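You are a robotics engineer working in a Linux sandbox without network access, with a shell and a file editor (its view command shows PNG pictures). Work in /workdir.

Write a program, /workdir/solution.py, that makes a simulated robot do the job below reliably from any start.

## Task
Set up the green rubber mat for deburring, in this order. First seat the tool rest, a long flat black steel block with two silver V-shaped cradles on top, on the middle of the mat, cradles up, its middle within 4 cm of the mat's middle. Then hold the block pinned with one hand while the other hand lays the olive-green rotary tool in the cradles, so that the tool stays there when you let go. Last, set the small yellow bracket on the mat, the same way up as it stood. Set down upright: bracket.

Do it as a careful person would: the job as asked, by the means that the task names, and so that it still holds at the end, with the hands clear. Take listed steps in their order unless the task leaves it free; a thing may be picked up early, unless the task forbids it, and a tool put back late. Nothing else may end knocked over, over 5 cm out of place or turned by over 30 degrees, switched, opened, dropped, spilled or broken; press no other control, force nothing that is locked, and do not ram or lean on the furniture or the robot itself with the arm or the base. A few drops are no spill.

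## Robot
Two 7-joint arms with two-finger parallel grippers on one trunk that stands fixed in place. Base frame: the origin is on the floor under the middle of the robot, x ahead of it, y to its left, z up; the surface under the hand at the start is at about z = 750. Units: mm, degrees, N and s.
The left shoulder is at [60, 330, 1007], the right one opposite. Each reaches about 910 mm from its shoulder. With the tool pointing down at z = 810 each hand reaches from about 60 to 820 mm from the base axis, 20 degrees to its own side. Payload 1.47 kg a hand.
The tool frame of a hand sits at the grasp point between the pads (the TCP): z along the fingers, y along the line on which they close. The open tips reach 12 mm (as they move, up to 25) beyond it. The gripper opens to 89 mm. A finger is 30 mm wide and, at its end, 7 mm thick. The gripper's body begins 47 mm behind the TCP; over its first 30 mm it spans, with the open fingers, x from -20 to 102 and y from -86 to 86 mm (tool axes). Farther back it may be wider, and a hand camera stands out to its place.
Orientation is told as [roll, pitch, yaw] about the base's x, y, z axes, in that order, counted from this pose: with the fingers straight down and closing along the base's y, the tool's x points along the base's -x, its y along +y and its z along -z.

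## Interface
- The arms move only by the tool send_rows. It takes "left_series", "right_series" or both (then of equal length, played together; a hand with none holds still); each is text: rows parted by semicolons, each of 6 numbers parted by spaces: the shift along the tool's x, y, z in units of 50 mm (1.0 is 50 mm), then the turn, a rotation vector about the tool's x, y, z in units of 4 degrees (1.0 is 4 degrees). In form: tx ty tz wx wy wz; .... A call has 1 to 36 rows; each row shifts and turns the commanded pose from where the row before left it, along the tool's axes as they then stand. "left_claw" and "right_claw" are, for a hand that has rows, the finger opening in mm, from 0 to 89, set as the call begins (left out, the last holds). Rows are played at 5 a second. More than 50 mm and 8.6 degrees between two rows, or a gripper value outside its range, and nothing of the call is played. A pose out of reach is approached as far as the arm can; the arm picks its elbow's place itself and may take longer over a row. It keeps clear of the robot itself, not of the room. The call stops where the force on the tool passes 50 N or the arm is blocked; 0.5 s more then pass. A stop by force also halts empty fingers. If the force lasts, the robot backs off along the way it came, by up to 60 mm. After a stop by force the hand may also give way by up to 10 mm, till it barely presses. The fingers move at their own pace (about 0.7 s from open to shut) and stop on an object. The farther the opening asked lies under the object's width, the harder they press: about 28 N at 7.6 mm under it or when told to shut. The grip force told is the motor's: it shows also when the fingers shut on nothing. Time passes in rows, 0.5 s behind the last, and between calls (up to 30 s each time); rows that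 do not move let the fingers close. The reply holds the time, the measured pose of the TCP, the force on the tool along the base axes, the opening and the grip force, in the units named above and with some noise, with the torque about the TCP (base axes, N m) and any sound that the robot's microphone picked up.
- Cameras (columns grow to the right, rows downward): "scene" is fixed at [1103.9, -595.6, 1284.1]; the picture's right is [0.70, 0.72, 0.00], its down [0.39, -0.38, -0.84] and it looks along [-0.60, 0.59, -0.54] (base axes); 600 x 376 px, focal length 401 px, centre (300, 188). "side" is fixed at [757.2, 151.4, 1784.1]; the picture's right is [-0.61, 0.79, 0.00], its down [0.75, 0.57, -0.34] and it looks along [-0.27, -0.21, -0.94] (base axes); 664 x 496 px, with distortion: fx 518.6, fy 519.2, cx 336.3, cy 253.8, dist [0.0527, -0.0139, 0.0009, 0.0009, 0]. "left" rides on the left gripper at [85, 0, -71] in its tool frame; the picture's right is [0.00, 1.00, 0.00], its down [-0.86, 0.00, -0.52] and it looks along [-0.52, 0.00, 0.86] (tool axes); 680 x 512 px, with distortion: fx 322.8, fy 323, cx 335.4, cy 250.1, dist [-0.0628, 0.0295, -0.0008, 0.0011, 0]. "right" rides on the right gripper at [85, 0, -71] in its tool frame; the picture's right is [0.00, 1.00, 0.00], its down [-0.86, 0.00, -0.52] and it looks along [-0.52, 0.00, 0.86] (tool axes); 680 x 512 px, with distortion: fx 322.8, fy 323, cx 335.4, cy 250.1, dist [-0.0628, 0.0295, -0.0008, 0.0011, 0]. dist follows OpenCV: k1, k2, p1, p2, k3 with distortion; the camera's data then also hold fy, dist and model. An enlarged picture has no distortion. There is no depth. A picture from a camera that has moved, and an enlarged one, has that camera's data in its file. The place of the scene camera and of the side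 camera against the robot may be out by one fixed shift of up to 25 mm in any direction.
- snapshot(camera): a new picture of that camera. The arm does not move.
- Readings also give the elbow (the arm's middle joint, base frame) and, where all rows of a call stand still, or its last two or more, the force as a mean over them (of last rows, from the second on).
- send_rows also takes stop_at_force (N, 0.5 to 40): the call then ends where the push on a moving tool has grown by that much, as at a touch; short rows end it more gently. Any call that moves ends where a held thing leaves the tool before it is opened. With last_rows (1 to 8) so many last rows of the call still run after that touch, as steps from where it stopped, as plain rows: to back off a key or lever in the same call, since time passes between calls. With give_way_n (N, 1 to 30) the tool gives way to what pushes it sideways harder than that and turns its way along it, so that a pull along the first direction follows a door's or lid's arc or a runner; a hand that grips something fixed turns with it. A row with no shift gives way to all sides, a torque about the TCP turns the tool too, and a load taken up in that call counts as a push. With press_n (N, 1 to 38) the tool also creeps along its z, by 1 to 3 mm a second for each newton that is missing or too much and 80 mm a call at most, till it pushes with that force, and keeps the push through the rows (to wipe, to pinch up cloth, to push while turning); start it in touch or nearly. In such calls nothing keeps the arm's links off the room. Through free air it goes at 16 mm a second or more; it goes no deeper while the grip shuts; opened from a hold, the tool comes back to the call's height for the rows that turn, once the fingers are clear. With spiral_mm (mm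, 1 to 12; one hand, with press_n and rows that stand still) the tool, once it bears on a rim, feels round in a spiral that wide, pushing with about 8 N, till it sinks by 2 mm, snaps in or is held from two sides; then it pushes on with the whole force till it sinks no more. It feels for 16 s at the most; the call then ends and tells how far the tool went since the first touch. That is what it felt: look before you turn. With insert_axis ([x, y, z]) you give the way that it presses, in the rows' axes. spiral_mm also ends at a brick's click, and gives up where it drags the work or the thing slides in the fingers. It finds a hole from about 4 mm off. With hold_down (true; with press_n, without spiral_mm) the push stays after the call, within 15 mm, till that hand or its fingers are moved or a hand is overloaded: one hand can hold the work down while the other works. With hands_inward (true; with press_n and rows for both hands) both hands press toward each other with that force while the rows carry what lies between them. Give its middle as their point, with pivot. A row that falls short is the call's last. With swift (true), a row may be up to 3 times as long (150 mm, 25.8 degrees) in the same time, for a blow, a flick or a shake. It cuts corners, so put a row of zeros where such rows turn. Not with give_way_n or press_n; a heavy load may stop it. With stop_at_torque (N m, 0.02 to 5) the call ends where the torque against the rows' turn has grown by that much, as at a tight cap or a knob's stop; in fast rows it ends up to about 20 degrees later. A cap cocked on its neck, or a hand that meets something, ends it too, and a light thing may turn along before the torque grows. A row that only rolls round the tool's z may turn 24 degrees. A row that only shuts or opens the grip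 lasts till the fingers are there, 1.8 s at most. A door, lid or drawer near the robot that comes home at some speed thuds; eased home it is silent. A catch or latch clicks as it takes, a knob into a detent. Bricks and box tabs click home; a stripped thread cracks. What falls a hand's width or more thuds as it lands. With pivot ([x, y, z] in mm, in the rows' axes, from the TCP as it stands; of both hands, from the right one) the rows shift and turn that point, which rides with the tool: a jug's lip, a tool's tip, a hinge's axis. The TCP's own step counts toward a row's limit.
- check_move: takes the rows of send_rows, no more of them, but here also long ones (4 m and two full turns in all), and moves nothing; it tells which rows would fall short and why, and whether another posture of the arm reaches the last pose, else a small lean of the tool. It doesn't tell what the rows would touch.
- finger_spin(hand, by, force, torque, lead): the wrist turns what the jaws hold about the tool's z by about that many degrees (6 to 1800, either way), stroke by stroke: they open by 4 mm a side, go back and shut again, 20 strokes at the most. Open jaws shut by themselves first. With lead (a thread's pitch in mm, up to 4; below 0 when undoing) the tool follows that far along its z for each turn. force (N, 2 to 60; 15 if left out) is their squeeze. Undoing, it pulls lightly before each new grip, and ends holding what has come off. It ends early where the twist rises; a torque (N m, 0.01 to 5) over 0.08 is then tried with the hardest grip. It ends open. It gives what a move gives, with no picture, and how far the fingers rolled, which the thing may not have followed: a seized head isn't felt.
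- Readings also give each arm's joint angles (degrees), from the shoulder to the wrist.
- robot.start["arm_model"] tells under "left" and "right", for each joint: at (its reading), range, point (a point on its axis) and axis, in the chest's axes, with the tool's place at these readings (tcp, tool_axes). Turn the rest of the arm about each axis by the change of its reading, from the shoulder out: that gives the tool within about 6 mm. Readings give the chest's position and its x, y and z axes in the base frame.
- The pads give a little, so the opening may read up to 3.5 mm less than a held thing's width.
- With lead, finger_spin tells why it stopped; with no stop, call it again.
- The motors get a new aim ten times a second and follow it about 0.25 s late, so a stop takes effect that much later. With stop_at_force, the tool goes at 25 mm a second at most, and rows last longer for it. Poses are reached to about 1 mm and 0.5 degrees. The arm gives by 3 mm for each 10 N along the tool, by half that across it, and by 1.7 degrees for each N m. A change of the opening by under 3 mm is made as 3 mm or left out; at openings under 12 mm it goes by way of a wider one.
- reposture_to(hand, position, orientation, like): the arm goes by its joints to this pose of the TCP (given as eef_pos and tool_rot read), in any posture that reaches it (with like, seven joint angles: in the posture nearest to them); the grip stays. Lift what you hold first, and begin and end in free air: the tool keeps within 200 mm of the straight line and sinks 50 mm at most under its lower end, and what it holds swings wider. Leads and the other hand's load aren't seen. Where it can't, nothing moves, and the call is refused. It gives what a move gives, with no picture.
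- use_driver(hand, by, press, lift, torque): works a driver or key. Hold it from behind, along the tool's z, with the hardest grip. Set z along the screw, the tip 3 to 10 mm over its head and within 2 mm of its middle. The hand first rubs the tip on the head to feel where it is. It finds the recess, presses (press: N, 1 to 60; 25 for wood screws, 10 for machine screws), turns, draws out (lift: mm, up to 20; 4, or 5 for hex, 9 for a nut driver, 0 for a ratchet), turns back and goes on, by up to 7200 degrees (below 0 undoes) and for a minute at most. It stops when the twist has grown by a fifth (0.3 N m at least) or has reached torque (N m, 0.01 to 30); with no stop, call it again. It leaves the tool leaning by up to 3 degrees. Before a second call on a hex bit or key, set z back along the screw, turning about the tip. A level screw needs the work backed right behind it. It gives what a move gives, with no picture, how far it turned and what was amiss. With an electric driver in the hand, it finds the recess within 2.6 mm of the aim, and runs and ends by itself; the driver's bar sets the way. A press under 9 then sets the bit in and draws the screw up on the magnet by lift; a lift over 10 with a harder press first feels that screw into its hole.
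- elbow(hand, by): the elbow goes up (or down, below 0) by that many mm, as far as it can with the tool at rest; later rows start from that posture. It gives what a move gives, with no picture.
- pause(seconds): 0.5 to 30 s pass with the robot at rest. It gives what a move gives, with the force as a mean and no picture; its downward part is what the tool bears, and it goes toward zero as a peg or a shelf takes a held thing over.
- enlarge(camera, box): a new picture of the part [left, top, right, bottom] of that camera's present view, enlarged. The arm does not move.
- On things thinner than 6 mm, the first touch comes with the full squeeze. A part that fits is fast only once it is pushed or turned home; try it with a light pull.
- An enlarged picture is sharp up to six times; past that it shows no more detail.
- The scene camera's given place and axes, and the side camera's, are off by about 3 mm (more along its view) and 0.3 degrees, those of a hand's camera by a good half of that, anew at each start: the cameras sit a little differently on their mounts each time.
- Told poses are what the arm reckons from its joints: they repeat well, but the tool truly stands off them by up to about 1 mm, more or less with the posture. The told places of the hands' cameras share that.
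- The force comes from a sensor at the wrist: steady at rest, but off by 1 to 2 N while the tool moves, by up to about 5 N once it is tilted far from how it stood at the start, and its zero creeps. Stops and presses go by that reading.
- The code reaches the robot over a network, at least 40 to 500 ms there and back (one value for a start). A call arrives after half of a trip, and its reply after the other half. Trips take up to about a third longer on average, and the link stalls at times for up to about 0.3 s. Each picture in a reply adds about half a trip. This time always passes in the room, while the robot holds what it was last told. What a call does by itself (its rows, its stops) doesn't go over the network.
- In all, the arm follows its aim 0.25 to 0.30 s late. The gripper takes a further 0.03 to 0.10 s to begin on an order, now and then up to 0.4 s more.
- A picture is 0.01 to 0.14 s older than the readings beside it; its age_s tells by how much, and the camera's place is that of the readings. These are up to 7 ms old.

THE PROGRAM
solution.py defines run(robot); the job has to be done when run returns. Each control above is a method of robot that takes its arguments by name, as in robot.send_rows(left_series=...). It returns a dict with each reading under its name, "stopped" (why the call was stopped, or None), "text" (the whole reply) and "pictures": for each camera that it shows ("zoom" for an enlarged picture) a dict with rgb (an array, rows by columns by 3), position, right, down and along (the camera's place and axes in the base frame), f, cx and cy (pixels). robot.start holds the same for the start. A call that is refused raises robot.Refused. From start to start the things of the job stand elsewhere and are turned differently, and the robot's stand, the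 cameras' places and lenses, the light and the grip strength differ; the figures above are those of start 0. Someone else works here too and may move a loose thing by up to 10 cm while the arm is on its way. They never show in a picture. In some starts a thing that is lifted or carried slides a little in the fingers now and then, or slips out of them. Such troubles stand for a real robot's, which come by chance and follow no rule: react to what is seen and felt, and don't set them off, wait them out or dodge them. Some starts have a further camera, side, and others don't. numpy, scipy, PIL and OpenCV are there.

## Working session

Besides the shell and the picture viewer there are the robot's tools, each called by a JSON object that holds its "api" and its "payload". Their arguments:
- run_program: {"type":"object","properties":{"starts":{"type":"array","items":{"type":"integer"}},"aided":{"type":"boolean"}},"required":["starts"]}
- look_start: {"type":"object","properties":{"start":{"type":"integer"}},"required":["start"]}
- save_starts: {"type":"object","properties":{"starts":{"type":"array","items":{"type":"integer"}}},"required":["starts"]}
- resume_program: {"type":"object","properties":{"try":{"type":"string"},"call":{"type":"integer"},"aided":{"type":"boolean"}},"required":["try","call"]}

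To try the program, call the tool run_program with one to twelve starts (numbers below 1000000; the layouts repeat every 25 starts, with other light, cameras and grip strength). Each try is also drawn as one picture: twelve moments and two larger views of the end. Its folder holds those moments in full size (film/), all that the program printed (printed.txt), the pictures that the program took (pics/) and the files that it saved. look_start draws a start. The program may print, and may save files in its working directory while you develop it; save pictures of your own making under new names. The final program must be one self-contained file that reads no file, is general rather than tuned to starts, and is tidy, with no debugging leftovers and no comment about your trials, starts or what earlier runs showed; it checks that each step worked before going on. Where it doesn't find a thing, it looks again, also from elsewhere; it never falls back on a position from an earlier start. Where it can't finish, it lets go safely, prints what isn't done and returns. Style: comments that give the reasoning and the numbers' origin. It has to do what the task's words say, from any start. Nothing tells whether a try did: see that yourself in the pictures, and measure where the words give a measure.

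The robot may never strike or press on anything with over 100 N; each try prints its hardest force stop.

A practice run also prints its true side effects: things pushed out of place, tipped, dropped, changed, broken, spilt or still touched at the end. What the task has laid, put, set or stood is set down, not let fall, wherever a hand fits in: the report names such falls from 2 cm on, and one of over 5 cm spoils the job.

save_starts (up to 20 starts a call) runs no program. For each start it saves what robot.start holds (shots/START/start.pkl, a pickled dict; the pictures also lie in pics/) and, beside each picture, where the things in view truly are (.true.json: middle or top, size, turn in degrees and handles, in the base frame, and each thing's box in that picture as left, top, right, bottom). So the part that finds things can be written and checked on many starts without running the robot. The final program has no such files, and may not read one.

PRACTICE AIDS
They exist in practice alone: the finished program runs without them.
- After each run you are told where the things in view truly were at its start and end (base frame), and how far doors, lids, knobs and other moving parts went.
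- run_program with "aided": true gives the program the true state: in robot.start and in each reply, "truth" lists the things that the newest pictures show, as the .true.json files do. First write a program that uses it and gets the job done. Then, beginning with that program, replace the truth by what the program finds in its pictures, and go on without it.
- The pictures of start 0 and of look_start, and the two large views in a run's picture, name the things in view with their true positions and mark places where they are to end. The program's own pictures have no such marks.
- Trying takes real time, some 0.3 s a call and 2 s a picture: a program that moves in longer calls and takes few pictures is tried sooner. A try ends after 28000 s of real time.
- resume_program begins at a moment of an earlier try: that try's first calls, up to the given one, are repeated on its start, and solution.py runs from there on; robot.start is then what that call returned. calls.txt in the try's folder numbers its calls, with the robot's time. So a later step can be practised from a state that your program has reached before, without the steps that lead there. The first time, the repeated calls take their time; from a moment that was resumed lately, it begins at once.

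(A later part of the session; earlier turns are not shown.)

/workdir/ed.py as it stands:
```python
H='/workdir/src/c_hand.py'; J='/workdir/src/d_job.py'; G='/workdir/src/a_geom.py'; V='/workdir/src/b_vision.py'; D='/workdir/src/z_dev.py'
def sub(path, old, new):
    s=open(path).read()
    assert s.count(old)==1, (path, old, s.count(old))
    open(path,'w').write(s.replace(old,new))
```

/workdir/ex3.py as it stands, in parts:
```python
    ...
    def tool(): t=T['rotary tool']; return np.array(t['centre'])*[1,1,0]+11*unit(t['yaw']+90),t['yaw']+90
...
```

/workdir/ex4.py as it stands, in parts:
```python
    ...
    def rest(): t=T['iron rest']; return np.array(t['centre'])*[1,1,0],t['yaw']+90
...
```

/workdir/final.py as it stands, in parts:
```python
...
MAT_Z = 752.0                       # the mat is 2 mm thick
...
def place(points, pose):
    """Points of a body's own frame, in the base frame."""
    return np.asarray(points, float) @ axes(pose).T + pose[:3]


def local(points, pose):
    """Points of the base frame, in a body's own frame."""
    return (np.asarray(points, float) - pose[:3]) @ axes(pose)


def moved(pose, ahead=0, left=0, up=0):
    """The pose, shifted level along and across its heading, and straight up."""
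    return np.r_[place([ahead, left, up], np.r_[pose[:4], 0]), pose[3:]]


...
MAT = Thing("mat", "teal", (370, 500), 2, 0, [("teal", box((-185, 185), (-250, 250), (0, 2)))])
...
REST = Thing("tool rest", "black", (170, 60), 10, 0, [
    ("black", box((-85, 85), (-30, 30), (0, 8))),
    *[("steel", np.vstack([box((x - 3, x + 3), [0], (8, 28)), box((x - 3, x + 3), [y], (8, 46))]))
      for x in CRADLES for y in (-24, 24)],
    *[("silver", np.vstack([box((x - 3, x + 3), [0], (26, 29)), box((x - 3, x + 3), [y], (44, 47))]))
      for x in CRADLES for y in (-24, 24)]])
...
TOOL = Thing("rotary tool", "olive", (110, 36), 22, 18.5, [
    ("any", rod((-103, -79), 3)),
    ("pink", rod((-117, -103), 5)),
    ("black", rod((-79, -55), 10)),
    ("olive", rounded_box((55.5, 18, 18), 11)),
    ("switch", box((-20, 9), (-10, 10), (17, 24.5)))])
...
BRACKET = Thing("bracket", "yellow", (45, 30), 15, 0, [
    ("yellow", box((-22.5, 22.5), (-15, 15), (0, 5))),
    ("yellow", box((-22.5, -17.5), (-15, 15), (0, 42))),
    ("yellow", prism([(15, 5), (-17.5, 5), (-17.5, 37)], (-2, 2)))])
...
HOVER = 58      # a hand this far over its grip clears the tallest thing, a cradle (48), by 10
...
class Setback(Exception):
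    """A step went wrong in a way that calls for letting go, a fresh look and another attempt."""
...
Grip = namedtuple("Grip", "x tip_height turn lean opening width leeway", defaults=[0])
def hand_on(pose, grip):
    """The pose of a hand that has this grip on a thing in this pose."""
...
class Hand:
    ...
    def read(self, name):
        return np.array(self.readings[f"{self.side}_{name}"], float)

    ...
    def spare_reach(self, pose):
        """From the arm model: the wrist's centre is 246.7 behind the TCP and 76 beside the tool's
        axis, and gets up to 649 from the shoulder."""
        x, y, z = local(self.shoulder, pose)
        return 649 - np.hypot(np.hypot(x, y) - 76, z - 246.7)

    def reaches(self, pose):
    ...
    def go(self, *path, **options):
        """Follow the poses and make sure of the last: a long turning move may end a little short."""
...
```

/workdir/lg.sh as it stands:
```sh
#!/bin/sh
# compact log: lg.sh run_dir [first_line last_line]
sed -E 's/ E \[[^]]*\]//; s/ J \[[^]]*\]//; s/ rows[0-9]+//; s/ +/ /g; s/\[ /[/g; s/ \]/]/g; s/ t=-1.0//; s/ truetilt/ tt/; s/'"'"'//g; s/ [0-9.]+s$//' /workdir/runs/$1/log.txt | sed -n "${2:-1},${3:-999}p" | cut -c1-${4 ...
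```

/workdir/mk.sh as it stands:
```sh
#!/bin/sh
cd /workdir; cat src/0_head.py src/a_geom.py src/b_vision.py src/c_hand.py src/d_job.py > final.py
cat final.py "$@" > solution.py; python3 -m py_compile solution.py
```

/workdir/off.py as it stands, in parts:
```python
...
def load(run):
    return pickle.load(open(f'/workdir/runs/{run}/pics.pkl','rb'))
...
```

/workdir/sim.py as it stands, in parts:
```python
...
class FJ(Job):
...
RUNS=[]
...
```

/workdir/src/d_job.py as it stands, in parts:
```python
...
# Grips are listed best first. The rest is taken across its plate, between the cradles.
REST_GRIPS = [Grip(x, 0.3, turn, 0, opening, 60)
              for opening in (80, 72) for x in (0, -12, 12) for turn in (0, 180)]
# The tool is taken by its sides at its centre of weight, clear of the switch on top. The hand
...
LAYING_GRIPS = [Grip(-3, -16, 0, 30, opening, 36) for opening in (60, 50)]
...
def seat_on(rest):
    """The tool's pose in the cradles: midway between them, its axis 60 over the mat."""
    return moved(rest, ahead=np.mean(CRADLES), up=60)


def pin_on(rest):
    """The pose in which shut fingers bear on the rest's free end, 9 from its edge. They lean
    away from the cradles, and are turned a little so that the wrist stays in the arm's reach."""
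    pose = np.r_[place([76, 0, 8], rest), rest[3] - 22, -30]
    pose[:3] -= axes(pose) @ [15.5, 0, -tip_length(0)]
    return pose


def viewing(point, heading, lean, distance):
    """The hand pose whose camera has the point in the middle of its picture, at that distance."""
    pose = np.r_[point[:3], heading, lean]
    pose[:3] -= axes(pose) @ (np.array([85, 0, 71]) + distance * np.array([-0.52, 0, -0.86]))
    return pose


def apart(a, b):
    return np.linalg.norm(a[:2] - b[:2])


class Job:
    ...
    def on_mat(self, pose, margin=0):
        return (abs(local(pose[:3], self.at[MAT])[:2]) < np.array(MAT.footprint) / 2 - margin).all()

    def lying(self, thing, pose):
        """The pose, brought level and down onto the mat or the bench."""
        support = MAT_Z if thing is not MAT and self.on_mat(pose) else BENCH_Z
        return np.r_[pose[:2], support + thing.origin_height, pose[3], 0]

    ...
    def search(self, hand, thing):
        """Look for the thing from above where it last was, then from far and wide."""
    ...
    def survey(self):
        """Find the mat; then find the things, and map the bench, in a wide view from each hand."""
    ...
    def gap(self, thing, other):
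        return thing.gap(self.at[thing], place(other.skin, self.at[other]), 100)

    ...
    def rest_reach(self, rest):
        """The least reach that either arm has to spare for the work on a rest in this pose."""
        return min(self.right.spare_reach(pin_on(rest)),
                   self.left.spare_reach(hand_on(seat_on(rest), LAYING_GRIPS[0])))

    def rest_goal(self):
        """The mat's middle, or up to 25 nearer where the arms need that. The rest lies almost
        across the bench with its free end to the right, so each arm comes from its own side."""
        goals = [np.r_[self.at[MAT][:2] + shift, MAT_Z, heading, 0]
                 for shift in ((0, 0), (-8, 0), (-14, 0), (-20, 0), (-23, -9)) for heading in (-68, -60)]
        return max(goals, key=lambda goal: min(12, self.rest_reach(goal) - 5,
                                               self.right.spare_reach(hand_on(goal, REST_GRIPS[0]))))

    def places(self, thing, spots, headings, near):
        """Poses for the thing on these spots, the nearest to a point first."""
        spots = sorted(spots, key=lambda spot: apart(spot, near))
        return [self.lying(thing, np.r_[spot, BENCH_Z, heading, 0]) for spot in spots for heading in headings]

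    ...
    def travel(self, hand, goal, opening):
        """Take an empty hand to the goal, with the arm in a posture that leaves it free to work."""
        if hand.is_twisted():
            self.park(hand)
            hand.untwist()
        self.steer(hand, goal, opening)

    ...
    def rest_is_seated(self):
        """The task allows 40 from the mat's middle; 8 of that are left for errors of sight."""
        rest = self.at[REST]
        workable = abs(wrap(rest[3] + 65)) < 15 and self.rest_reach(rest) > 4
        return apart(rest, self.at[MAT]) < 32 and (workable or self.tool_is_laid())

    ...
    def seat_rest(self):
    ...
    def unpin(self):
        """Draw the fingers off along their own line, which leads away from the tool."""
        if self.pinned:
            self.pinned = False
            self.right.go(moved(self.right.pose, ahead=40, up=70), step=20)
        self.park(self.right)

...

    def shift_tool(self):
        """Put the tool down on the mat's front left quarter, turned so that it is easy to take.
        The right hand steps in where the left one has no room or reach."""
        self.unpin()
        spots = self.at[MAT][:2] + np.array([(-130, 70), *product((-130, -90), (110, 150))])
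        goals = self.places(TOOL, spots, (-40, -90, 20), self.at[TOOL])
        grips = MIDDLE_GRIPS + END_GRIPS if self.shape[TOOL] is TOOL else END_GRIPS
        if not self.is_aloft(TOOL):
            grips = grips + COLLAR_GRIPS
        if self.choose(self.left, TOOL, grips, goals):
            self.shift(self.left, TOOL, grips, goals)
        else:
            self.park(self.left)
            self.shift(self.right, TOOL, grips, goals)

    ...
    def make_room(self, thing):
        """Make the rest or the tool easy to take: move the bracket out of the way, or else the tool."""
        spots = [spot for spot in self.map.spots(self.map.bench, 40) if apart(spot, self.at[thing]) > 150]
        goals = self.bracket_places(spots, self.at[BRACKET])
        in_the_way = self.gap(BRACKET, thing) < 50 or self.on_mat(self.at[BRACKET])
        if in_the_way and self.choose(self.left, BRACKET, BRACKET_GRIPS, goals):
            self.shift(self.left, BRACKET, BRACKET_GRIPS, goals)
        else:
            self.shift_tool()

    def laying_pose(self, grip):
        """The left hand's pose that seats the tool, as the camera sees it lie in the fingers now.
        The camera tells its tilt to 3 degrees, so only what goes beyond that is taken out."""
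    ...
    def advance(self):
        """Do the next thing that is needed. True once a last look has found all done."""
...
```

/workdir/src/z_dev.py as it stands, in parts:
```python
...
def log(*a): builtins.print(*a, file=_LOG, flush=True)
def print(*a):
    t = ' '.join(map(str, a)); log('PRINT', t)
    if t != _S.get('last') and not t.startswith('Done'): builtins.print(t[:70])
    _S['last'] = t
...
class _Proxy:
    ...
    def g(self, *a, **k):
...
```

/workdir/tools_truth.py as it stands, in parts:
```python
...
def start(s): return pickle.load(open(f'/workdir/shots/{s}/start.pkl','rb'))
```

View /workdir/runs/022_start79/film.png

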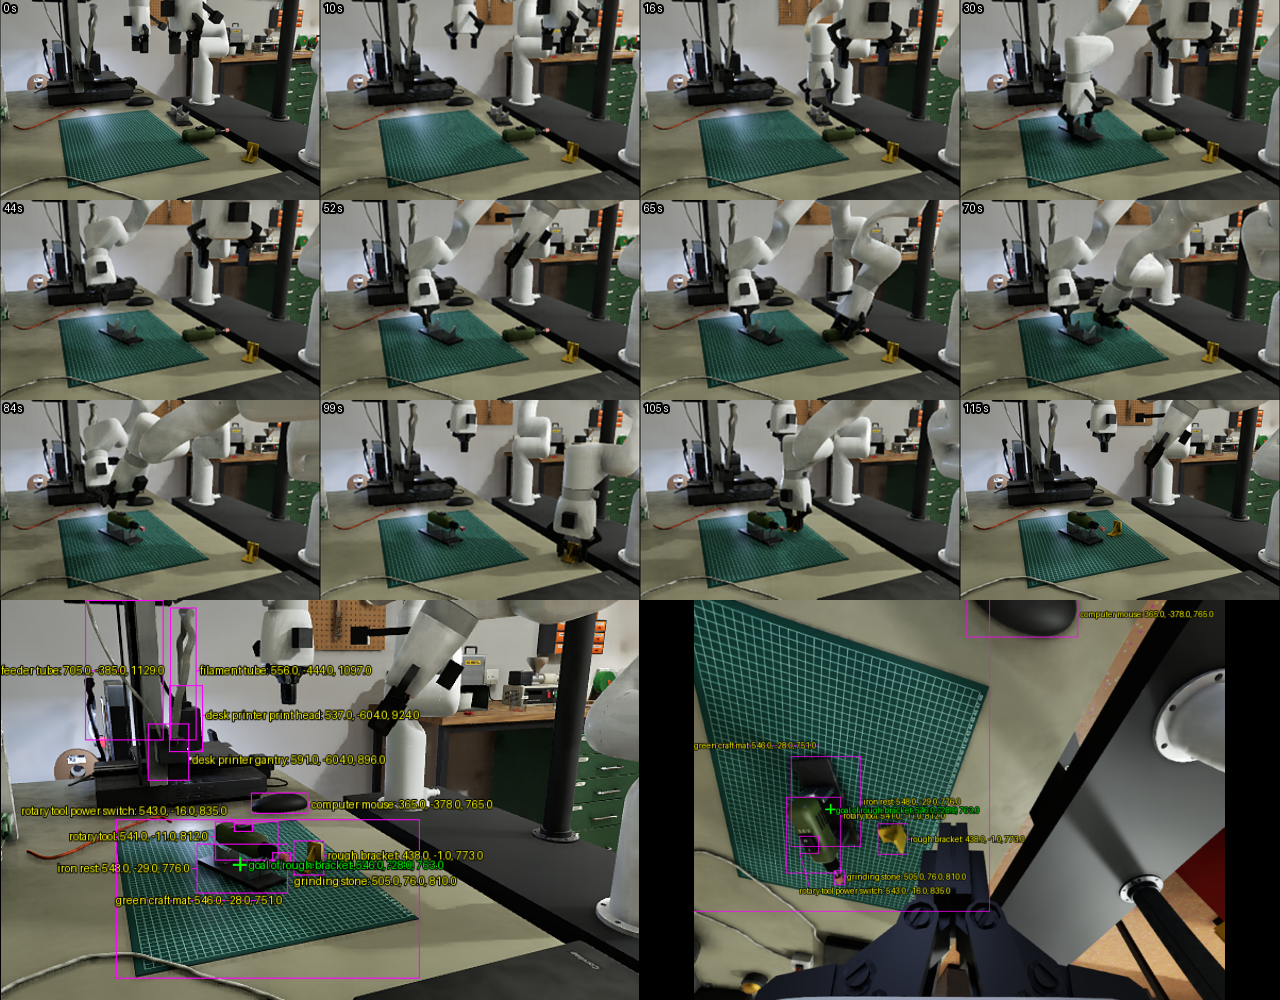

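```bash
cd /workdir && python3 - <<'E'
import re,glob,pickle,numpy as np
st=pickle.load(open('shots/6/start.pkl','rb'))
print([j['range'] for j in st['arm_model']['left']['joints']] if 'joints' in st['arm_model']['left'] else st['arm_model']['left'])
for f in sorted(glob.glob('runs/022*/log.txt')):
    out=[]
    for h in 'LR':
        L=[l for l in open(f) if re.match(r'  #\d+ %s t='%h,l)]
        Jn=np.array([eval(re.search(r'J (\[[^]]*\])',l).group(1)) for l in L])
        E=np.array([eval(re.search(r'E (\[[^]]*\])',l).group(1)) for l in L])
        out.append('%s %s %s ez%d'%(h,Jn.min(0).tolist(),Jn.max(0).tolist(),E[:,2].min()))
    t=open(f).read()
    print(f[5:16],*out,'rep',t.count('REPOSTURE'),'None',t.count('None {'))
E
sh lg.sh 022_start97 1 70 165 | sed -E 's/\{in sight.*//'
```

```text
{'at': [40.23, -11.53, -13.05, 117.86, -2.7, 73.37, -151.88], 'range': [[-175.0, 175.0], [-116.0, 118.0], [-175.0, 175.0], [-3.0, 181.0], [-175.0, 175.0], [-95.0, 178.0], [-175.0, 175.0]], 'point': [[60.0, 330.0, 0.0], [60.0, 330.0, 0.0], [15.3, 367.8, 287.1], [61.2, 344.5, 297.3], [371.7, 182.1, 273.6], [371.7, 182.1, 273.6], [438.7, 146.2, 176.6]], 'axis': [[0.0, 0.0, -1.0], [0.6458, 0.7635, 0.0], [0.1525, -0.129, -0.9798], [0.4602, 0.8867, -0.0451], [-0.8445, 0.4529, 0.2858], [0.4726, 0.8813, 0.0], [-0.0003, 0.0002, 1.0]], 'slides': [False, False, False, False, False, False, False], 'tcp': [438.7, 146.2, 26.8], 'tool_axes': [[-1.0, 0.0015, -0.0003], [0.0015, 1.0, -0.0002], [0.0003, -0.0002, -1.0]]}
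022_start75 L [-10, -25, -79, 83, -26, -6, -151] [118, 56, 46, 150, 28, 77, 42] ez1140 R [26, -29, -47, 48, -20, 32, -137] [76, 71, -33, 138, 66, 80, 107] ez1069 rep 0 None 0
022_start76 L [-26, -35, -96, 100, -35, 0, -141] [152, 47, 53, 156, 40, 81, 61] ez1181 R [38, -52, -43, 96, -25, 22, -126] [69, 42, -16, 159, 68, 90, 109] ez1196 rep 0 None 0
022_start77 L [-20, -22, -27, 76, -69, 10, -152] [62, 62, 52, 140, 21, 76, 105] ez1114 R [25, -39, -132, 57, -30, 36, -127] [126, 69, -39, 127, 69, 86, 71] ez1082 rep 0 None 0
022_start78 L [-105, -65, -61, 93, -52, 10, -151] [115, 48, 136, 178, 16, 80, 101] ez1173 R [29, -55, -44, 99, -26, 22, -123] [59, 42, -30, 164, 62, 93, 106] ez1198 rep 1 None 1
022_start79 L [-34, -51, -7, 118, -84, 6, -150] [42, 48, 70, 181, 43, 84, 127] ez1185 R [42, -53, -40, 102, -21, 22, -129] [74, 35, -11, 162, 67, 90, 105] ez1220 rep 0 None 0
022_start80 L [-2, -20, -29, 68, -47, 17, -156] [80, 59, 42, 129, 3, 76, 99] ez1123 R [-38, -54, -144, 85, -39, 24, -118] [161, 43, 24, 155, 45, 94, 106] ez1169 rep 2 None 0
022_start82 L [-21, -42, 4, 110, -79, 6, -158] [41, 46, 66, 162, 36, 82, 127] ez1189 R [23, -56, -27, 109, -19, 22, -131] [58, 32, -13, 172, 55, 92, 97] ez1212 rep 0 None 0
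022_start84 L [2, -11, -52, 21, -30, 6, -155] [93, 75, 35, 128, 12, 86, 46] ez1037 R [6, -30, -55, 43, -24, 28, -150] [68, 66, -3, 139, 51, 82, 98] ez1079 rep 1 None 0
022_start94 L [-8, -24, -39, 76, -55, 12, -156] [86, 57, 49, 141, 14, 76, 103] ez1136 R [28, -46, -51, 85, -28, 24, -126] [64, 55, -34, 152, 66, 88, 112] ez1147 rep 0 None 0
022_start97 L [-32, -34, -83, 90, -42, -1, -146] [133, 51, 66, 149, 50, 78, 48] ez1165 R [5, -43, -142, 82, -26, 28, -129] [137, 46, 5, 145, 41, 86, 91] ez1173 rep 1 None 0
SURVEY
 SEE mat [645.8 -81.5 750. -0. 0.] err [0.8 -3.5 0. -0.] tt 0.0 
 #1 R t=1.5 [376. -251.5 1050.3] [0. -0.1 -10.8] F [-0.2 0.1 0.1] w 88.9 0.0 
 #2 pic0 right
 SEE tool rest [403. -158.4 750. 102.7 0.] err [-0.6 -0.9 0. 0.7] tt 0.0 
 SEE mat [646.2 -78.3 750. -0.2 0.] err [1.2 -0.3 0. -0.2] tt 0.0 
 #3 L t=4.7 [376. 141.7 1050.] [-0.1 -0.1 -5.6] F [0. 0.1 0.1] w 88.9 0.1 
 #4 pic1 left
 SEE rotary tool [420.8 36. 768.5 -0.5 0.] err [1.8 -4. -0.5 -0.5] tt 1.0 
 SEE bracket [364.1 106.7 750. 279.9 0.] err [3.1 -1.5 0. -0.1] tt 0.0 
 SEE mat [646.3 -82.2 750. -0. 0.] err [1.3 -4.2 0. -0.] tt 0.0 
SEAT_REST
 #5 R t=9.6 [389.7 -282.5 1028.8] [-0.2 0. -81.6] F [-0.1 0. -0.2] w 88.9 0.1 
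 #6 L t=12.8 [390.5 247.9 1030.5] [0.3 -0.1 75.9] F [0.1 -0.1 0.] w 88.9 0.1 
 #7 R t=15.0 [403.8 -159. 828.4] [0. -0.3 -77.3] F [-0.3 0.1 0.1] w 80.1 0.0 
 #8 pic2 right
 SEE tool rest [395.4 -90.4 750. 101.9 0.] err [2.2 -1.9 0. -1.1] tt 0.0 
 #9 R t=18.5 [395. -90.4 829.5] [0.1 0.3 -78.3] F [0. 0. 0.1] w 80.1 0.2 
 #10 pic3 right
 SEE tool rest [395.7 -91.4 750. 102.5 0.] err [1.1 -2. 0. -0.5] tt 0.0 
 TAKE tool rest (0, 0.3, 0, 0, 80, 60, 0)
 #11 R t=21.9 [396.4 -90.7 829.7] [0.1 -0.2 -77.5] F [-0.1 0.2 -0.1] w 80.1 0.0 
 #12 R t=25.6 [396.4 -90.9 765.6] [0.1 -0.2 -77.4] F [0.2 -0.4 1.5] w 80.1 1.0 TOUCH
 #13 R t=26.7 [395.9 -90.8 771.8] [-0.4 -0.2 -77.4] F [-0.2 0.2 -0.2] w 80.1 0.0 
 #14 R t=28.7 [396. -90.8 771.7] [-0.5 -0.3 -77.5] F [0.2 0.4 0.] w 60.1 25.2 
 #15 R t=29.9 [395.8 -90.8 787.4] [0.3 0.1 -77.4] F [0. 0.1 -5.1] w 60.1 24.5 
 #16 R t=33.8 [546.8 -84.9 789.3] [0.1 -0.2 -180.] F [-2.5 0.5 0.1] w 48.4 25.5 stopped in row 14 (right hand): the held thing left the tool; the commanded pose is n
PRINT Setback: stopped in row 14 (right hand): the held thing left the tool; the commanded pose is now the measured one
 #18 R t=36.8 [547. -85. 789.3] [0.1 -0.1 179.9] F [-0.6 -1.1 1.3] w 48.4 25.1 TOUCH
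 #19 R t=38.1 [547. -85. 789.3] [0.1 -0.1 179.9] F [-0.3 -0.6 1.] w 48.4 25.1 TOUCH
 #20 R t=39.7 [547. -85. 789.3] [0.1 -0.1 179.9] F [-0.1 0.1 0.] w 52.0 0.2 
 #21 R t=40.9 [547. -85. 789.3] [0.1 -0.1 179.9] F [0.1 0.1 0.1] w 75.9 0.1 
 #22 R t=42.4 [546.5 -84.5 847.3] [0.1 -0.1 180.] F [-0.1 0.1 0.2] w 75.9 0.0 
 #23 pic4 right
 SEE tool rest [523.7 -93.6 752. 14.7 0.] err [-0.2 0.5 0. -0.3] tt 0.0 
SEAT_REST
 #24 R t=46.5 [391.1 -282.4 1029.9] [-0.3 0.1 -180.] F [-0.1 0.3 0.5] w 75.9 0.1 
 #25 R t=48.9 [522.5 -94.1 829.7] [0.1 -0.2 -165.6] F [0.1 0.4 0.1] w 80.1 0.1 
 #26 pic5 right
 SEE tool rest [525.2 -93. 752. 15. 0.] err [1.4 0.6 0. -0.] tt 0.0 
 TAKE tool rest (0, 0.3, 0, 0, 80, 60, 0)
 #27 R t=51.9 [525.1 -93.8 831.3] [0. -0.1 -164.9] F [-0.4 -0.2 -0.1] w 80.1 0.1 
 #28 R t=55.6 [525.5 -93.5 767.5] [0. -0.1 -164.9] F [-0.1 -0.4 0.9] w 80.1 0.4 TOUCH
 #29 R t=56.6 [525. -93.3 773.] [0. -0.1 -164.9] F [0. 0. -0.1] w 80.1 0.0 
 #30 R t=58.4 [525.3 -93.7 773.2] [0.1 0. -164.9] F [0.5 0. 0.] w 60.1 24.7 
 #31 R t=59.6 [525. -93.2 789.5] [0.1 -0.1 -164.9] F [-0.1 0. -5.5] w 60.1 25.0 
 #32 R t=62.1 [570.7 -89.3 789.2] [-0.1 -0.2 163.9] F [-1.4 -0.5 0.2] w 48.1 25.3 stopped in row 5 (right hand): the held thing left the tool; the commanded pose is 
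PRINT Setback: stopped in row 5 (right hand): the held thing left the tool; the commanded pose is now the measured one
 #34 R t=65.2 [570.7 -89.3 789.2] [-0.1 -0.2 163.8] F [-0.7 0. 1.6] w 48.1 24.2 TOUCH
 #35 R t=66.4 [570.8 -89.3 789.2] [-0.1 -0.2 163.8] F [0.3 0.5 0.5] w 48.1 24.5 TOUCH
 #36 R t=67.9 [570.8 -89.3 789.2] [-0.1 -0.2 163.8] F [0. 0.2 0.3] w 51.5 0.1 
 #37 R t=69.3 [570.8 -89.3 789.2] [-0.1 -0.2 163.8] F [-0.1 0.2 0.2] w 75.7 0.0 
 #38 R t=70.7 [570.8 -89.6 846.6] [-0.1 -0.2 163.8] F [-0.2 0.2 -0.2] w 75.7 0.0 
 #39 pic6 right
 SEE tool rest [540.5 -92.6 752. 3.8 0.] err [-0.5 0.4 0. 0.8] tt 0.0 
SEAT_REST
 #40 R t=74.7 [390. -282.4 1030.5] [0. 0.1 163.9] F [-0.2 0.3 0.3] w 75.7 0.1 
 #41 REPOSTURE right 79.0 [14.8, -28.5, -5.4, 133.1, -2.4, 75.4, 26.7] None
 #42 R t=81.3 [541.4 -93.2 831.3] [0.2 0.2 -176.1] F [0.2 0.4 0.4] w 80.3 0.1 
 #43 pic7 right
 SEE tool rest [542.2 -91.4 752. 3.1 0.] err [1.3 1.5 0. 0.1] tt 0.0 
 TAKE tool rest (0, 0.3, 0, 0, 80, 60, 0)
 #44 R t=84.0 [542.1 -92.6 830.9] [0.2 -0.1 -177.1] F [-0.2 0.1 0.5] w 80.3 0.1 
 #45 R t=87.7 [543.2 -91.3 768.6] [0. 0.2 -177.1] F [0.1 0.2 1.4] w 79.6 0.2 TOUCH
 #46 R t=88.7 [542.5 -92.2 773.5] [0. 0.1 -177.2] F [-0.2 0.1 -0.1] w 77.5 0.1 stopped in row 1 (right hand): the held thing left the tool; the commanded pose is now
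PRINT Setback: stopped in row 1 (right hand): the held thing left the tool; the commanded pose is now the measured one
 #47 R t=90.2 [542. -92.1 831.1] [0. 0.1 -177.2] F [0. 0. -0.1] w 80.9 0.0 
 #48 pic8 right
 SEE tool rest [541.7 -91.3 752. 3.1 0.] err [0.8 1.7 0. 0.1] tt 0.0 
SEAT_REST
```

```bash
cd /workdir && for r in 022_start79 022_start78; do grep -nE "J \[[-0-9]+, [-0-9]+, [-0-9]+, 1(7[0-9]|8[0-9])," -B1 -A1 runs/$r/log.txt | sed -E 's/ +/ /g' | cut -c1-200; echo; done; grep -B3 -A6 "None {" runs/022_start78/log.txt | sed -E 's/ +/ /g' | cut -c1-200
```

```text
72-SET_BRACKET
73: #49 L t=93.5 rows12 [255.2 259.9 835.2] [ 0. -0.3 33.1] F [ 0.1 -0.4 0.5] w 49.6 0.1 E [-131, 329, 1235] J [5, -49, 20, 177, 19, 52, -140] 
74- #50 pic11 left t=-1.0
--
76- TAKE bracket (-6, 2, 180, 0, 50, 30, 0)
77: #51 L t=95.5 rows1 [255.2 261. 835.5] [-0.1 0.2 32. ] F [0.1 0.1 0.1] w 49.6 0.0 E [-130, 329, 1236] J [5, -49, 20, 177, 19, 52, -142] 
78: #52 L t=98.6 rows2 [254.1 261.4 776.2] [-0.1 0.2 32. ] F [-0.2 0. 0.5] w 49.6 0.0 E [-51, 324, 1283] J [7, -31, 21, 181, 22, 30, -142] 
79: #53 L t=99.9 rows1 [254. 261.4 776.2] [ 0.4 0.5 31.9] F [-0.1 -0.3 0.4] w 29.9 23.5 E [-49, 323, 1284] J [6, -31, 22, 180, 22, 31, -142] 
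80: #54 L t=101.1 rows2 [253.8 261.2 792.3] [ 0. 0.3 32. ] F [ 0.2 -0.1 0. ] w 29.9 23.1 E [-79, 328, 1270] J [7, -37, 21, 180, 21, 37, -142] 
81- #55 L t=104.5 rows13 [435.1 -3.6 795.5] [-0.3 0. 32.5] F [0.1 0. 0.1] w 29.9 22.8 E [213, 274, 1256] J [10, 24, 33, 121, -20, 40, -92] 

76- #51 REPOSTURE left 92.9 [22.9, -24.2, -1.5, 129.9, -0.7, 74.3, -53.9] None
77: #52 L t=95.3 rows8 [309.4 213.7 919.7] [ -0.1 25.2 155.2] F [-0.4 0.4 -0.2] w 88.3 0.1 E [-177, 392, 1176] J [17, -65, 12, 178, 16, 42, -10] 
78- #53 pic12 left t=-1.0

SET_BRACKET
 #48 L t=86.3 rows10 [327. 200.8 835. ] [ -0.1 -0.1 104.4] F [-0.1 0. 0.5] w 49.7 0.1 E [68, 466, 1272] J [-105, 32, 126, 160, -36, 47, -23] 
 #49 pic11 left t=-1.0
 SEE bracket None {'in sight': 0.57, 'yellow': 0.91, 'ring': 0.7} 0.6s
 #50 L t=89.2 rows5 [ 390.7 202. 1031.1] [ -0.1 -0.1 104.3] F [0.2 0. 0.4] w 49.7 0.0 E [66, 479, 1265] J [-102, 37, 136, 129, -25, 80, -31] 
 #51 REPOSTURE left 92.9 [22.9, -24.2, -1.5, 129.9, -0.7, 74.3, -53.9] None
 #52 L t=95.3 rows8 [309.4 213.7 919.7] [ -0.1 25.2 155.2] F [-0.4 0.4 -0.2] w 88.3 0.1 E [-177, 392, 1176] J [17, -65, 12, 178, 16, 42, -10] 
 #53 pic12 left t=-1.0
 SEE bracket [351. 111.9 750. 463.4 0. ] err [-0.3 -1. 0. -0.6] truetilt 0.0 {'in sight': 1.0, 'yellow': 0.98, 'ring': 1.0} 0.5s
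 #54 L t=98.9 rows8 [352.2 105. 833.9] [ 0.4 -0.1 103.2] F [-0.1 -0.3 0.4] w 49.7 0.1 E [74, 312, 1304] J [28, -6, 10, 148, 2, 38, -41] 
```

```bash
cd /workdir && python3 - <<'E'
from ed import *
sub(H,'''        axis, and gets up to 649 from the shoulder."""
        x, y, z = local(self.shoulder, pose)
        return 649 - np.hypot(np.hypot(x, y) - 76, z - 246.7)
''','''        axis, and its distance from the shoulder runs from 127 to 649 over the elbow's range."""
        x, y, z = local(self.shoulder, pose)
        distance = np.hypot(np.hypot(x, y) - 76, z - 246.7)
        return min(distance - 127, 649 - distance)
''')
E
sh mk.sh src/z_dev.py; cat > sim3.py <<'E'
from sim import *
def case3(seed):
    rng=np.random.default_rng(seed); name,w,m=RUNS[seed%len(RUNS)]; w={k:v.copy() for k,v in w.items()}
    mat=np.array([545+50*rng.integers(5),-178+50*rng.integers(5)]); d=np.round((mat-w[MAT][:2])/4).astype(int)
    m=dict(mat=np.roll(m['mat'],d,(0,1)),bench=np.roll(m['bench'],d,(0,1)),clutter=m['clutter']+[*d*4,0])
    for k in w: w[k][:2]+=d*4
    job=FJ(w,m); job.at=dict(w); M=w[MAT][:2]
    def ok(t,p): return p[0]>M[0]-330 and all(t.gap(p,place(o.skin,w[o]))>6 for o in (REST,TOOL,BRACKET) if o is not t) and t.gap(p,m['clutter'])>5
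    while not ok(REST,p:=job.lying(REST,np.r_[M+rng.uniform((-285,-205),(-215,-5)),750,90+rng.uniform(-40,40)+180*rng.integers(2),0])): pass
    w[REST]=p
    while not ok(BRACKET,p:=job.lying(BRACKET,np.r_[M+rng.uniform((-300,160),(-20,350)),750,rng.uniform(0,360),0])) or job.on_mat(p,-20): pass
    w[BRACKET]=p
    t=(REST,TOOL,BRACKET)[rng.integers(3)]
    while rng.random()<0.8:
        a=rng.uniform(0,6.28); p=job.lying(t,w[t]+np.r_[rng.uniform(40,100)*np.array([np.cos(a),np.sin(a)]),0,0,0])
        if ok(t,p): w[t]=p; break
    job.at={}
    return name,t,job
import sim; sim.case=case3
if __name__=='__main__':
    cv2.setNumThreads(1); a,b=map(int,sys.argv[1:3]); C=Counter()
    with Pool(2) as P:
        for seed,name,t,ok,tr,w in P.imap_unordered(one,range(a,b)):
            C[' '.join(tr) if ok else 'FAIL']+=1
            if not ok: print(seed,t,list(dict.fromkeys(tr)),*[v[[0,1,3]] for v in w.values()],flush=True)
    for k,v in C.most_common(): print(v,k[:170])
E
time OMP_NUM_THREADS=1 python3 sim3.py 0 1500 | tail -60
```

```text
Still running in the background as job /tmp/bash_jobs.1000/6706c8e9dfdd (pid 4826).
```

```bash
cat /tmp/bash_jobs.1000/6706c8e9dfdd/stdout | cut -c1-230 | tail -45; cat /tmp/bash_jobs.1000/6706c8e9dfdd/stderr
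```

```text
995 bracket ['r:too', '!the right hand has no free way'] [ 745. -178.   -0.] [-245. -123.  303.] [-226.  120.   -1.] [-97. 255. 304.]
1017 tool rest ['l:rot'] [745.  20.  -0.] [-228.  -10.   98.] [-225.  120.   -0.] [-183.  276.  169.]
1041 rotary tool ['l:rot'] [744.  23.   0.] [-257.  -28.   85.] [-225.  119.   -0.] [-160.  325.  253.]
1022 rotary tool ['r:too', '!the right hand has no free way'] [ 746. -179.    0.] [-221.  -87.  282.] [-225.   55.   -1.] [-92. 310. 137.]
1065 rotary tool ['l:rot'] [745.  22.  -0.] [-271.  -36.  106.] [-172.  118.   -1.] [-274.  244.  289.]
1075 tool rest ['l:rot'] [747. -26.   0.] [-254. -111.  251.] [-226.  120.    0.] [-204.  297.  251.]
1078 rotary tool ['l:rot'] [746.  22.   0.] [-274. -182.  261.] [-169.   55.   -1.] [-230.  244.   12.]
1058 rotary tool ['r:too', '!the right hand has no free way'] [ 747. -177.   -0.] [-274. -110.  293.] [-189.   83.   -0.] [-299.  308.  329.]
1093 rotary tool ['l:rot'] [747. -29.  -0.] [-247.  -52.   98.] [-264.  158.   -0.] [-224.  259.  154.]
1092 rotary tool ['r:too', '!the right hand has no free way'] [ 746. -179.    0.] [-258. -130.  129.] [-190.   36.   -1.] [-273.  346.  303.]
1105 bracket ['l:rot'] [747. -28.   0.] [-248. -109.  263.] [-226.  119.   -0.] [-268.  225.  291.]
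1111 rotary tool ['l:rot'] [744.  23.   0.] [-239. -109.  283.] [-217.   58.   -0.] [-23. 296. 286.]
1104 rotary tool ['r:too', '!the right hand has no free way'] [ 745. -177.    0.] [-284.  -74.  109.] [-135.   91.   -0.] [-289.  180.  341.]
1119 bracket ['l:rot'] [746. -26.  -0.] [-232.  -23.   58.] [-226.  118.   -0.] [-169.  358.  343.]
1124 tool rest ['r:too', '!the right hand has no free way'] [ 746. -180.   -0.] [-163. -199.  268.] [-225.  120.   -1.] [-172.  277.  124.]
1135 bracket ['l:rot'] [745. -26.  -0.] [-247. -116.  276.] [-226.  120.   -1.] [-303.  168.  112.]
1132 tool rest ['r:too', '!the right hand has no free way'] [ 744. -178.   -0.] [-318. -109.  310.] [-225.  119.   -1.] [-204.  291.  132.]
1137 tool rest ['r:too', '!the right hand has no free way'] [ 747. -178.   -0.] [-276.  -91.   96.] [-226.  120.    0.] [-245.  309.  117.]
1140 rotary tool ['r:too', '!the right hand has no free way'] [ 747. -176.    0.] [-266. -181.   84.] [-295.  160.   -0.] [-231.  254.  333.]
1172 rotary tool ['l:rot'] [747.  22.  -0.] [-260. -132.   51.] [-308.  152.    0.] [-282.  292.   60.]
1169 bracket ['r:too', '!the right hand has no free way'] [ 745. -177.   -0.] [-216.  -19.   89.] [-226.  121.    0.] [-234.  291.   66.]
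1193 rotary tool ['r:too', '!the right hand has no free way'] [ 744. -176.   -0.] [-253. -126.   59.] [-200.   37.   -0.] [-247.  199.   90.]
1203 rotary tool ['r:too', '!the right hand has no free way'] [ 745. -179.   -0.] [-243. -103.  127.] [-215.  163.   -1.] [-208.  349.   79.]
1234 tool rest ['l:rot'] [743.  22.   0.] [-258.  -20.   71.] [-225.  119.   -0.] [-267.  206.  115.]
1245 tool rest ['l:rot'] [747.  24.   0.] [-131.  -57.  306.] [-226.  119.   -0.] [-272.  189.  251.]
1264 rotary tool ['l:rot'] [746.  20.  -0.] [-273.  -55.  300.] [-225.  120.   -1.] [-20. 281. 327.]
1268 tool rest ['l:rot'] [747.  23.  -0.] [-251. -153.   70.] [-225.  120.   -0.] [-281.  260.  177.]
1273 bracket ['l:rot'] [745. -27.  -0.] [-235. -157.   53.] [-226.  119.   -1.] [-253.  323.  286.]
1294 tool rest ['l:rot'] [ 546. -178.   -0.] [-291. -118.  123.] [-226.  118.   -0.] [-254.  321.  147.]
1306 rotary tool ['r:too', '!the right hand has no free way'] [ 743. -180.   -0.] [-269.  -95.  104.] [-205.   42.   -0.] [-290.  344.   75.]
1352 bracket ['l:rot'] [746. -27.  -0.] [-216.  -14.   85.] [-225.  119.   -1.] [-306.  179.  297.]
1343 bracket ['r:too', '!the right hand has no free way'] [ 745. -179.   -0.] [-244.  -34.   99.] [-226.  119.   -1.] [-249.  370.  314.]
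1382 tool rest ['l:rot'] [747.  22.  -0.] [-237.  -28.   53.] [-226.  120.    0.] [-290.  248.   11.]
1372 bracket ['r:too', '!the right hand has no free way'] [ 746. -179.    0.] [-221.  -56.   88.] [-225.  118.   -1.] [-162.  344.  288.]
1390 bracket ['l:rot'] [747.  22.   0.] [-216. -176.   50.] [-226.  120.    0.] [-289.  284.   44.]
1401 rotary tool ['l:rot'] [744. -27.   0.] [-263. -162.  296.] [-237.  157.   -1.] [-239.  307.   22.]
1406 bracket ['r:too', '!the right hand has no free way'] [ 744. -178.   -0.] [-243. -165.   62.] [-226.  119.   -1.] [-155.  194.  302.]
1461 bracket ['r:too', '!the right hand has no free way'] [ 744. -177.    0.] [-273. -158.   74.] [-225.  119.   -0.] [-128.  339.   82.]
1458 rotary tool ['r:too', '!the right hand has no free way'] [ 745. -177.    1.] [-280.  -83.  305.] [-169.  124.    0.] [-238.  242.  221.]
1472 tool rest ['l:rot'] [745. -28.  -0.] [-258.  -68.  117.] [-225.  120.   -0.] [-134.  338.  273.]
1474 tool rest ['r:too', '!the right hand has no free way'] [ 746. -180.   -0.] [-163. -159.  293.] [-225.  120.   -1.] [-175.  295.   76.]
1315 r:too l:rot l:bra
148 FAIL
26 r:too l:bra l:rot l:bra
11 r:too l:rot l:rot l:bra

real	11m52.485s
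user	23m22.890s
sys	0m0.695s
```

```bash
cd /workdir && python3 - <<'E'
import json,glob
from collections import Counter
C=Counter()
for s in range(25):
    T=[t for f in glob.glob(f'shots/{s}/pics/*.true.json') for t in (lambda j: j if isinstance(j,list) else j.get('things',j))(json.load(open(f)))]
    m=[t for t in T if t['name']=='green craft mat'][0]; C[tuple(int(v) for v in m['centre'][:2])]+=1
for y in (22,-28,-78,-128,-178): print(y,[C[(x,y)] for x in (545,595,645,695,745)])
print(sum(C.values()),C)
E
cat /tmp/bash_jobs.1000/6706c8e9dfdd/stdout | grep -v "^[0-9]* r:too\|FAIL" | grep -vE "\[ ?74[0-9]\. +(-17|-18|2[0-9]|-2[0-9])" | cut -c1-200
```

```text
22 [0, 2, 0, 0, 0]
-28 [1, 1, 1, 2, 0]
-78 [1, 3, 2, 1, 2]
-128 [0, 2, 1, 0, 1]
-178 [0, 1, 1, 3, 0]
25 Counter({(595, -78): 3, (695, -178): 3, (695, -28): 2, (595, -128): 2, (595, 22): 2, (645, -78): 2, (745, -78): 2, (695, -78): 1, (545, -28): 1, (645, -178): 1, (545, -78): 1, (745, -128): 1, (645, -28): 1, (595, -28): 1, (645, -128): 1, (595, -178): 1})
1294 tool rest ['l:rot'] [ 546. -178.   -0.] [-291. -118.  123.] [-226.  118.   -0.] [-254.  321.  147.]
```

```bash
cd /workdir && cat > t1.py <<'E'
from sim3 import *
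name,t,job=case3(995); job.survey()
for M in ((745,-178),(745,-128),(745,-78),(745,-28),(745,22),(695,22),(695,-178)):
    job.at[MAT][:2]=M; g=job.rest_goal(); p=pin_on(g)
    print(M,g[:2]-M,g[3],'pin',job.right.spare_reach(p).round(),'hover',job.right.spare_reach(moved(p,ahead=35,up=70)).round(),'lay',job.left.spare_reach(hand_on(seat_on(g),LAYING_GRIPS[0])).round(),
      'over',job.left.spare_reach(moved(hand_on(seat_on(g),LAYING_GRIPS[0]),up=HOVER)).round(),'look',job.left.spare_reach(viewing(moved(g, ahead=-18, up=34), g[3], 30, 210)).round(),'put',job.right.spare_reach(hand_on(g,REST_GRIPS[0])).round(), job.right.spare_reach(moved(hand_on(g,REST_GRIPS[0]),up=HOVER)).round())
name,t,job=case3(995); job.survey(); job.seat_rest(); print(job.right.pose, job.rest_is_seated(), job.rest_reach(job.at[REST]))
import traceback
try: job.advance()
except Setback: traceback.print_exc()
E
python3 t1.py 2>&1 | tail -30
```

```text
Traceback (most recent call last):
  File "/workdir/t1.py", line 9, in <module>
    try: job.advance()
         ~~~~~~~~~~~^^
  File "/workdir/final.py", line 1080, in advance
    self.open_steps()[0][1]()
    ~~~~~~~~~~~~~~~~~~~~~~~^^
  File "/workdir/final.py", line 1036, in lay_tool
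    return self.pin()
           ~~~~~~~~^^
  File "/workdir/final.py", line 948, in pin
    self.travel(self.right, moved(pose, ahead=35, up=70), 0)
    ~~~~~~~~~~~^^^^^^^^^^^^^^^^^^^^^^^^^^^^^^^^^^^^^^^^^^^^^
  File "/workdir/final.py", line 843, in travel
    self.steer(hand, goal, opening)
    ~~~~~~~~~~^^^^^^^^^^^^^^^^^^^^^
  File "/workdir/final.py", line 827, in steer
    raise Setback(f"the {hand.side} hand has no free way")
final.Setback: the right hand has no free way
(745, -178) [-23.  -9.] -60.0 pin 6.0 hover -6.0 lay 6.0 over 4.0 look 33.0 put 48.0 44.0
(745, -128) [-14.   0.] -68.0 pin 25.0 hover 22.0 lay 20.0 over 17.0 look 41.0 put 24.0 20.0
(745, -78) [-20.   0.] -68.0 pin 29.0 hover 28.0 lay 48.0 over 45.0 look 68.0 put 14.0 10.0
(745, -28) [-23.  -9.] -68.0 pin 27.0 hover 28.0 lay 67.0 over 64.0 look 85.0 put 1.0 -3.0
(745, 22) [-23.  -9.] -68.0 pin 18.0 hover 22.0 lay 84.0 over 80.0 look 100.0 put -21.0 -24.0
(695, 22) [-20.   0.] -68.0 pin 61.0 hover 66.0 lay 132.0 over 128.0 look 147.0 put 16.0 12.0
(695, -178) [0. 0.] -68.0 pin 60.0 hover 53.0 lay 25.0 over 22.0 look 48.0 put 72.0 68.0
[ 722. -187.  831.  120.    0.] True 5.671862478171079
```

```bash
cd /workdir && python3 - <<'E'
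from ed import *
sub(J,'''REST_GRIPS = [Grip(x, 0.3, turn, 0, opening, 60)
              for opening in (80, 72) for x in (0, -12, 12) for turn in (0, 180)]''','''REST_GRIPS = [Grip(x, 0.3, turn, lean, opening, 60)
              for lean in (0, 15) for opening in (80, 72) for x in (0, -12, 12) for turn in (0, 180)]''')
sub(J,'''def viewing(point''','''def off_pin(pose):
    """Where the pinning hand comes from and goes to: back along its fingers, and toward the robot."""
    return moved(pose, ahead=40, left=-18, up=70)


def viewing(point''')
sub(J,'self.travel(self.right, moved(pose, ahead=35, up=70), 0)','self.travel(self.right, off_pin(pose), 0)')
sub(J,'''        """Draw the fingers off along their own line, which leads away from the tool."""
        if self.pinned:
            self.pinned = False
            self.right.go(moved(self.right.pose, ahead=40, up=70), step=20)
''','''        if self.pinned:
            self.pinned = False
            self.right.go(off_pin(self.right.pose), step=20)
''')
sub(J,'''        """The mat's middle, or up to 25 nearer where the arms need that. The rest lies almost
        across the bench with its free end to the right, so each arm comes from its own side."""
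        goals = [np.r_[self.at[MAT][:2] + shift, MAT_Z, heading, 0]
                 for shift in ((0, 0), (-8, 0), (-14, 0), (-20, 0), (-23, -9)) for heading in (-68, -60)]
''','''        """The mat's middle, or up to 29 nearer where the arms need that. The rest lies almost
        across the bench with its free end to the right, so each arm comes from its own side."""
        shifts = (0, 0), (-8, 0), (-14, 0), (-20, 0), (-23, -9), (-29, 0), (-27, -11)
        goals = [np.r_[self.at[MAT][:2] + shift, MAT_Z, heading, 0] for shift in shifts for heading in (-68, -60)]
''')
sub(J,'''from the mat's middle; 8 of that are''','''from the mat's middle; 7 of that are''')
sub(J,'apart(rest, self.at[MAT]) < 32','apart(rest, self.at[MAT]) < 33')
sub(J,'''        else:
            self.shift_tool()

''','''        elif self.gap(TOOL, thing) < 50 or self.on_mat(self.at[TOOL], 100):
            self.shift_tool()
        else:
            raise Setback(f"the {thing.name} or its place is out of reach")

''')
E
sh mk.sh src/z_dev.py; python3 t1.py 2>&1 | tail; sed -i 's/mat=np.array(\[545+50\*rng.integers(5),-178+50\*rng.integers(5)\])/mat=np.array([(745,-178),(745,-28),(545,-178),(545,22),(695,22),(545,-128),(745,-128),(745,-78)][seed%8])/' sim3.py; time OMP_NUM_THREADS=1 timeout 560 python3 sim3.py 0 640 | tail -30 | cut -c1-220
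```

```text
(745, -178) [-29.   0.] -60.0 pin 13.0 hover 1.0 lay 16.0 over 14.0 look 43.0 put 51.0 47.0
(745, -128) [-14.   0.] -68.0 pin 25.0 hover 22.0 lay 20.0 over 17.0 look 41.0 put 24.0 20.0
(745, -78) [-20.   0.] -68.0 pin 29.0 hover 28.0 lay 48.0 over 45.0 look 68.0 put 14.0 10.0
(745, -28) [-27. -11.] -68.0 pin 31.0 hover 32.0 lay 70.0 over 67.0 look 88.0 put 5.0 2.0
(745, 22) [-27. -11.] -68.0 pin 22.0 hover 26.0 lay 87.0 over 84.0 look 103.0 put -16.0 -20.0
(695, 22) [-20.   0.] -68.0 pin 61.0 hover 66.0 lay 132.0 over 128.0 look 147.0 put 16.0 12.0
(695, -178) [0. 0.] -68.0 pin 60.0 hover 53.0 lay 25.0 over 22.0 look 48.0 put 72.0 68.0
[ 716. -178.  831.  120.    0.] True 12.729984907859375
16 rotary tool ['!the tool rest or its place is out of reach'] [ 744. -177.   -0.] [-245. -119.  238.] [-129.   95.   -1.] [-248.  292.   56.]
54 rotary tool ['!the tool rest or its place is out of reach'] [ 745. -129.    0.] [-269. -101.  236.] [-139.   77.   -0.] [-276.  247.  240.]
621 r:too l:rot l:bra
10 r:too l:bra l:rot l:bra
6 r:too l:rot l:rot l:bra
2 FAIL
1 r:too l:bra l:rot l:rot l:bra
real	2m49.738s
user	5m34.724s
sys	0m0.374s
```

```bash
cd /workdir && python3 - <<'E'
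from ed import *
sub(J,'''    def shift_tool(self):''','''    def crowds_middle(self, tool):
        """Whether a tool in this pose leaves too little room for the fingers that seat the rest."""
        return TOOL.gap(tool, place(REST.skin, self.rest_goal()), 100) < 40

    def shift_tool(self):''')
sub(J,'''        spots = self.at[MAT][:2] + np.array([(-130, 70), *product((-130, -90), (110, 150))])
        goals = self.places(TOOL, spots, (-40, -90, 20), self.at[TOOL])
''','''        spots = self.at[MAT][:2] + np.array(list(product((-150, -110), (40, 100, 160))))
        goals = self.places(TOOL, spots, (-40, -90, 20), self.at[TOOL])
        goals = [goal for goal in goals if not self.crowds_middle(goal)]
''')
sub(J,'or self.on_mat(self.at[TOOL], 100):','or self.crowds_middle(self.at[TOOL]):')
E
sh mk.sh src/z_dev.py; (OMP_NUM_THREADS=1 timeout 560 python3 sim3.py 0 800;  OMP_NUM_THREADS=1 python3 sim2.py 0 300) | tail -30 | cut -c1-220
```

```text
771 r:too l:rot l:bra
16 r:too l:bra l:rot l:bra
10 r:too l:rot l:rot l:bra
2 l:rot r:too l:rot l:bra
1 r:too l:bra l:rot l:rot l:bra
58 021_start70 False ['!there is no room to take the rotary tool'] [-27. 100. -11.  44.] [749. -77.]
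129 021_start71 False ['!there is no room to take the rotary tool'] [  4. 103. -12.  46.] [745. -79.]
128 021_start70 False ['!there is no room to take the rotary tool'] [-5. 68. 23.  3.] [749. -77.]
146 014_start8 False ['!there is no room to take the rotary tool'] [ 5. 60. 10.  5.] [596. -82.]
140 014_start24 False ['!the right hand has no free way'] [ -4.  80. -25.  14.] [ 693. -179.]
149 018_start13 False ['!the left hand has no free way', 'l:rot', 'l:bra'] [-18.  98.  48.   6.] [595. -30.]
207 022_start84 False ['!there is no room to take the rotary tool'] [-30.  70. -14.  11.] [ 741. -128.]
237 022_start77 False ['!there is no room to take the rotary tool'] [-11. 109. -15.  50.] [700. -78.]
292 018_start16 False ['!the left hand has no free way'] [  0.  87. -49.   8.] [596. -82.]
190 l:rot l:bra
86 l:rot l:rot l:bra
14 r:rot l:rot l:bra
9 FAIL
1 !the left hand has no free way !the left hand has no free way !the left hand has no free way !the left hand has no free way l:rot l:rot l:bra
```

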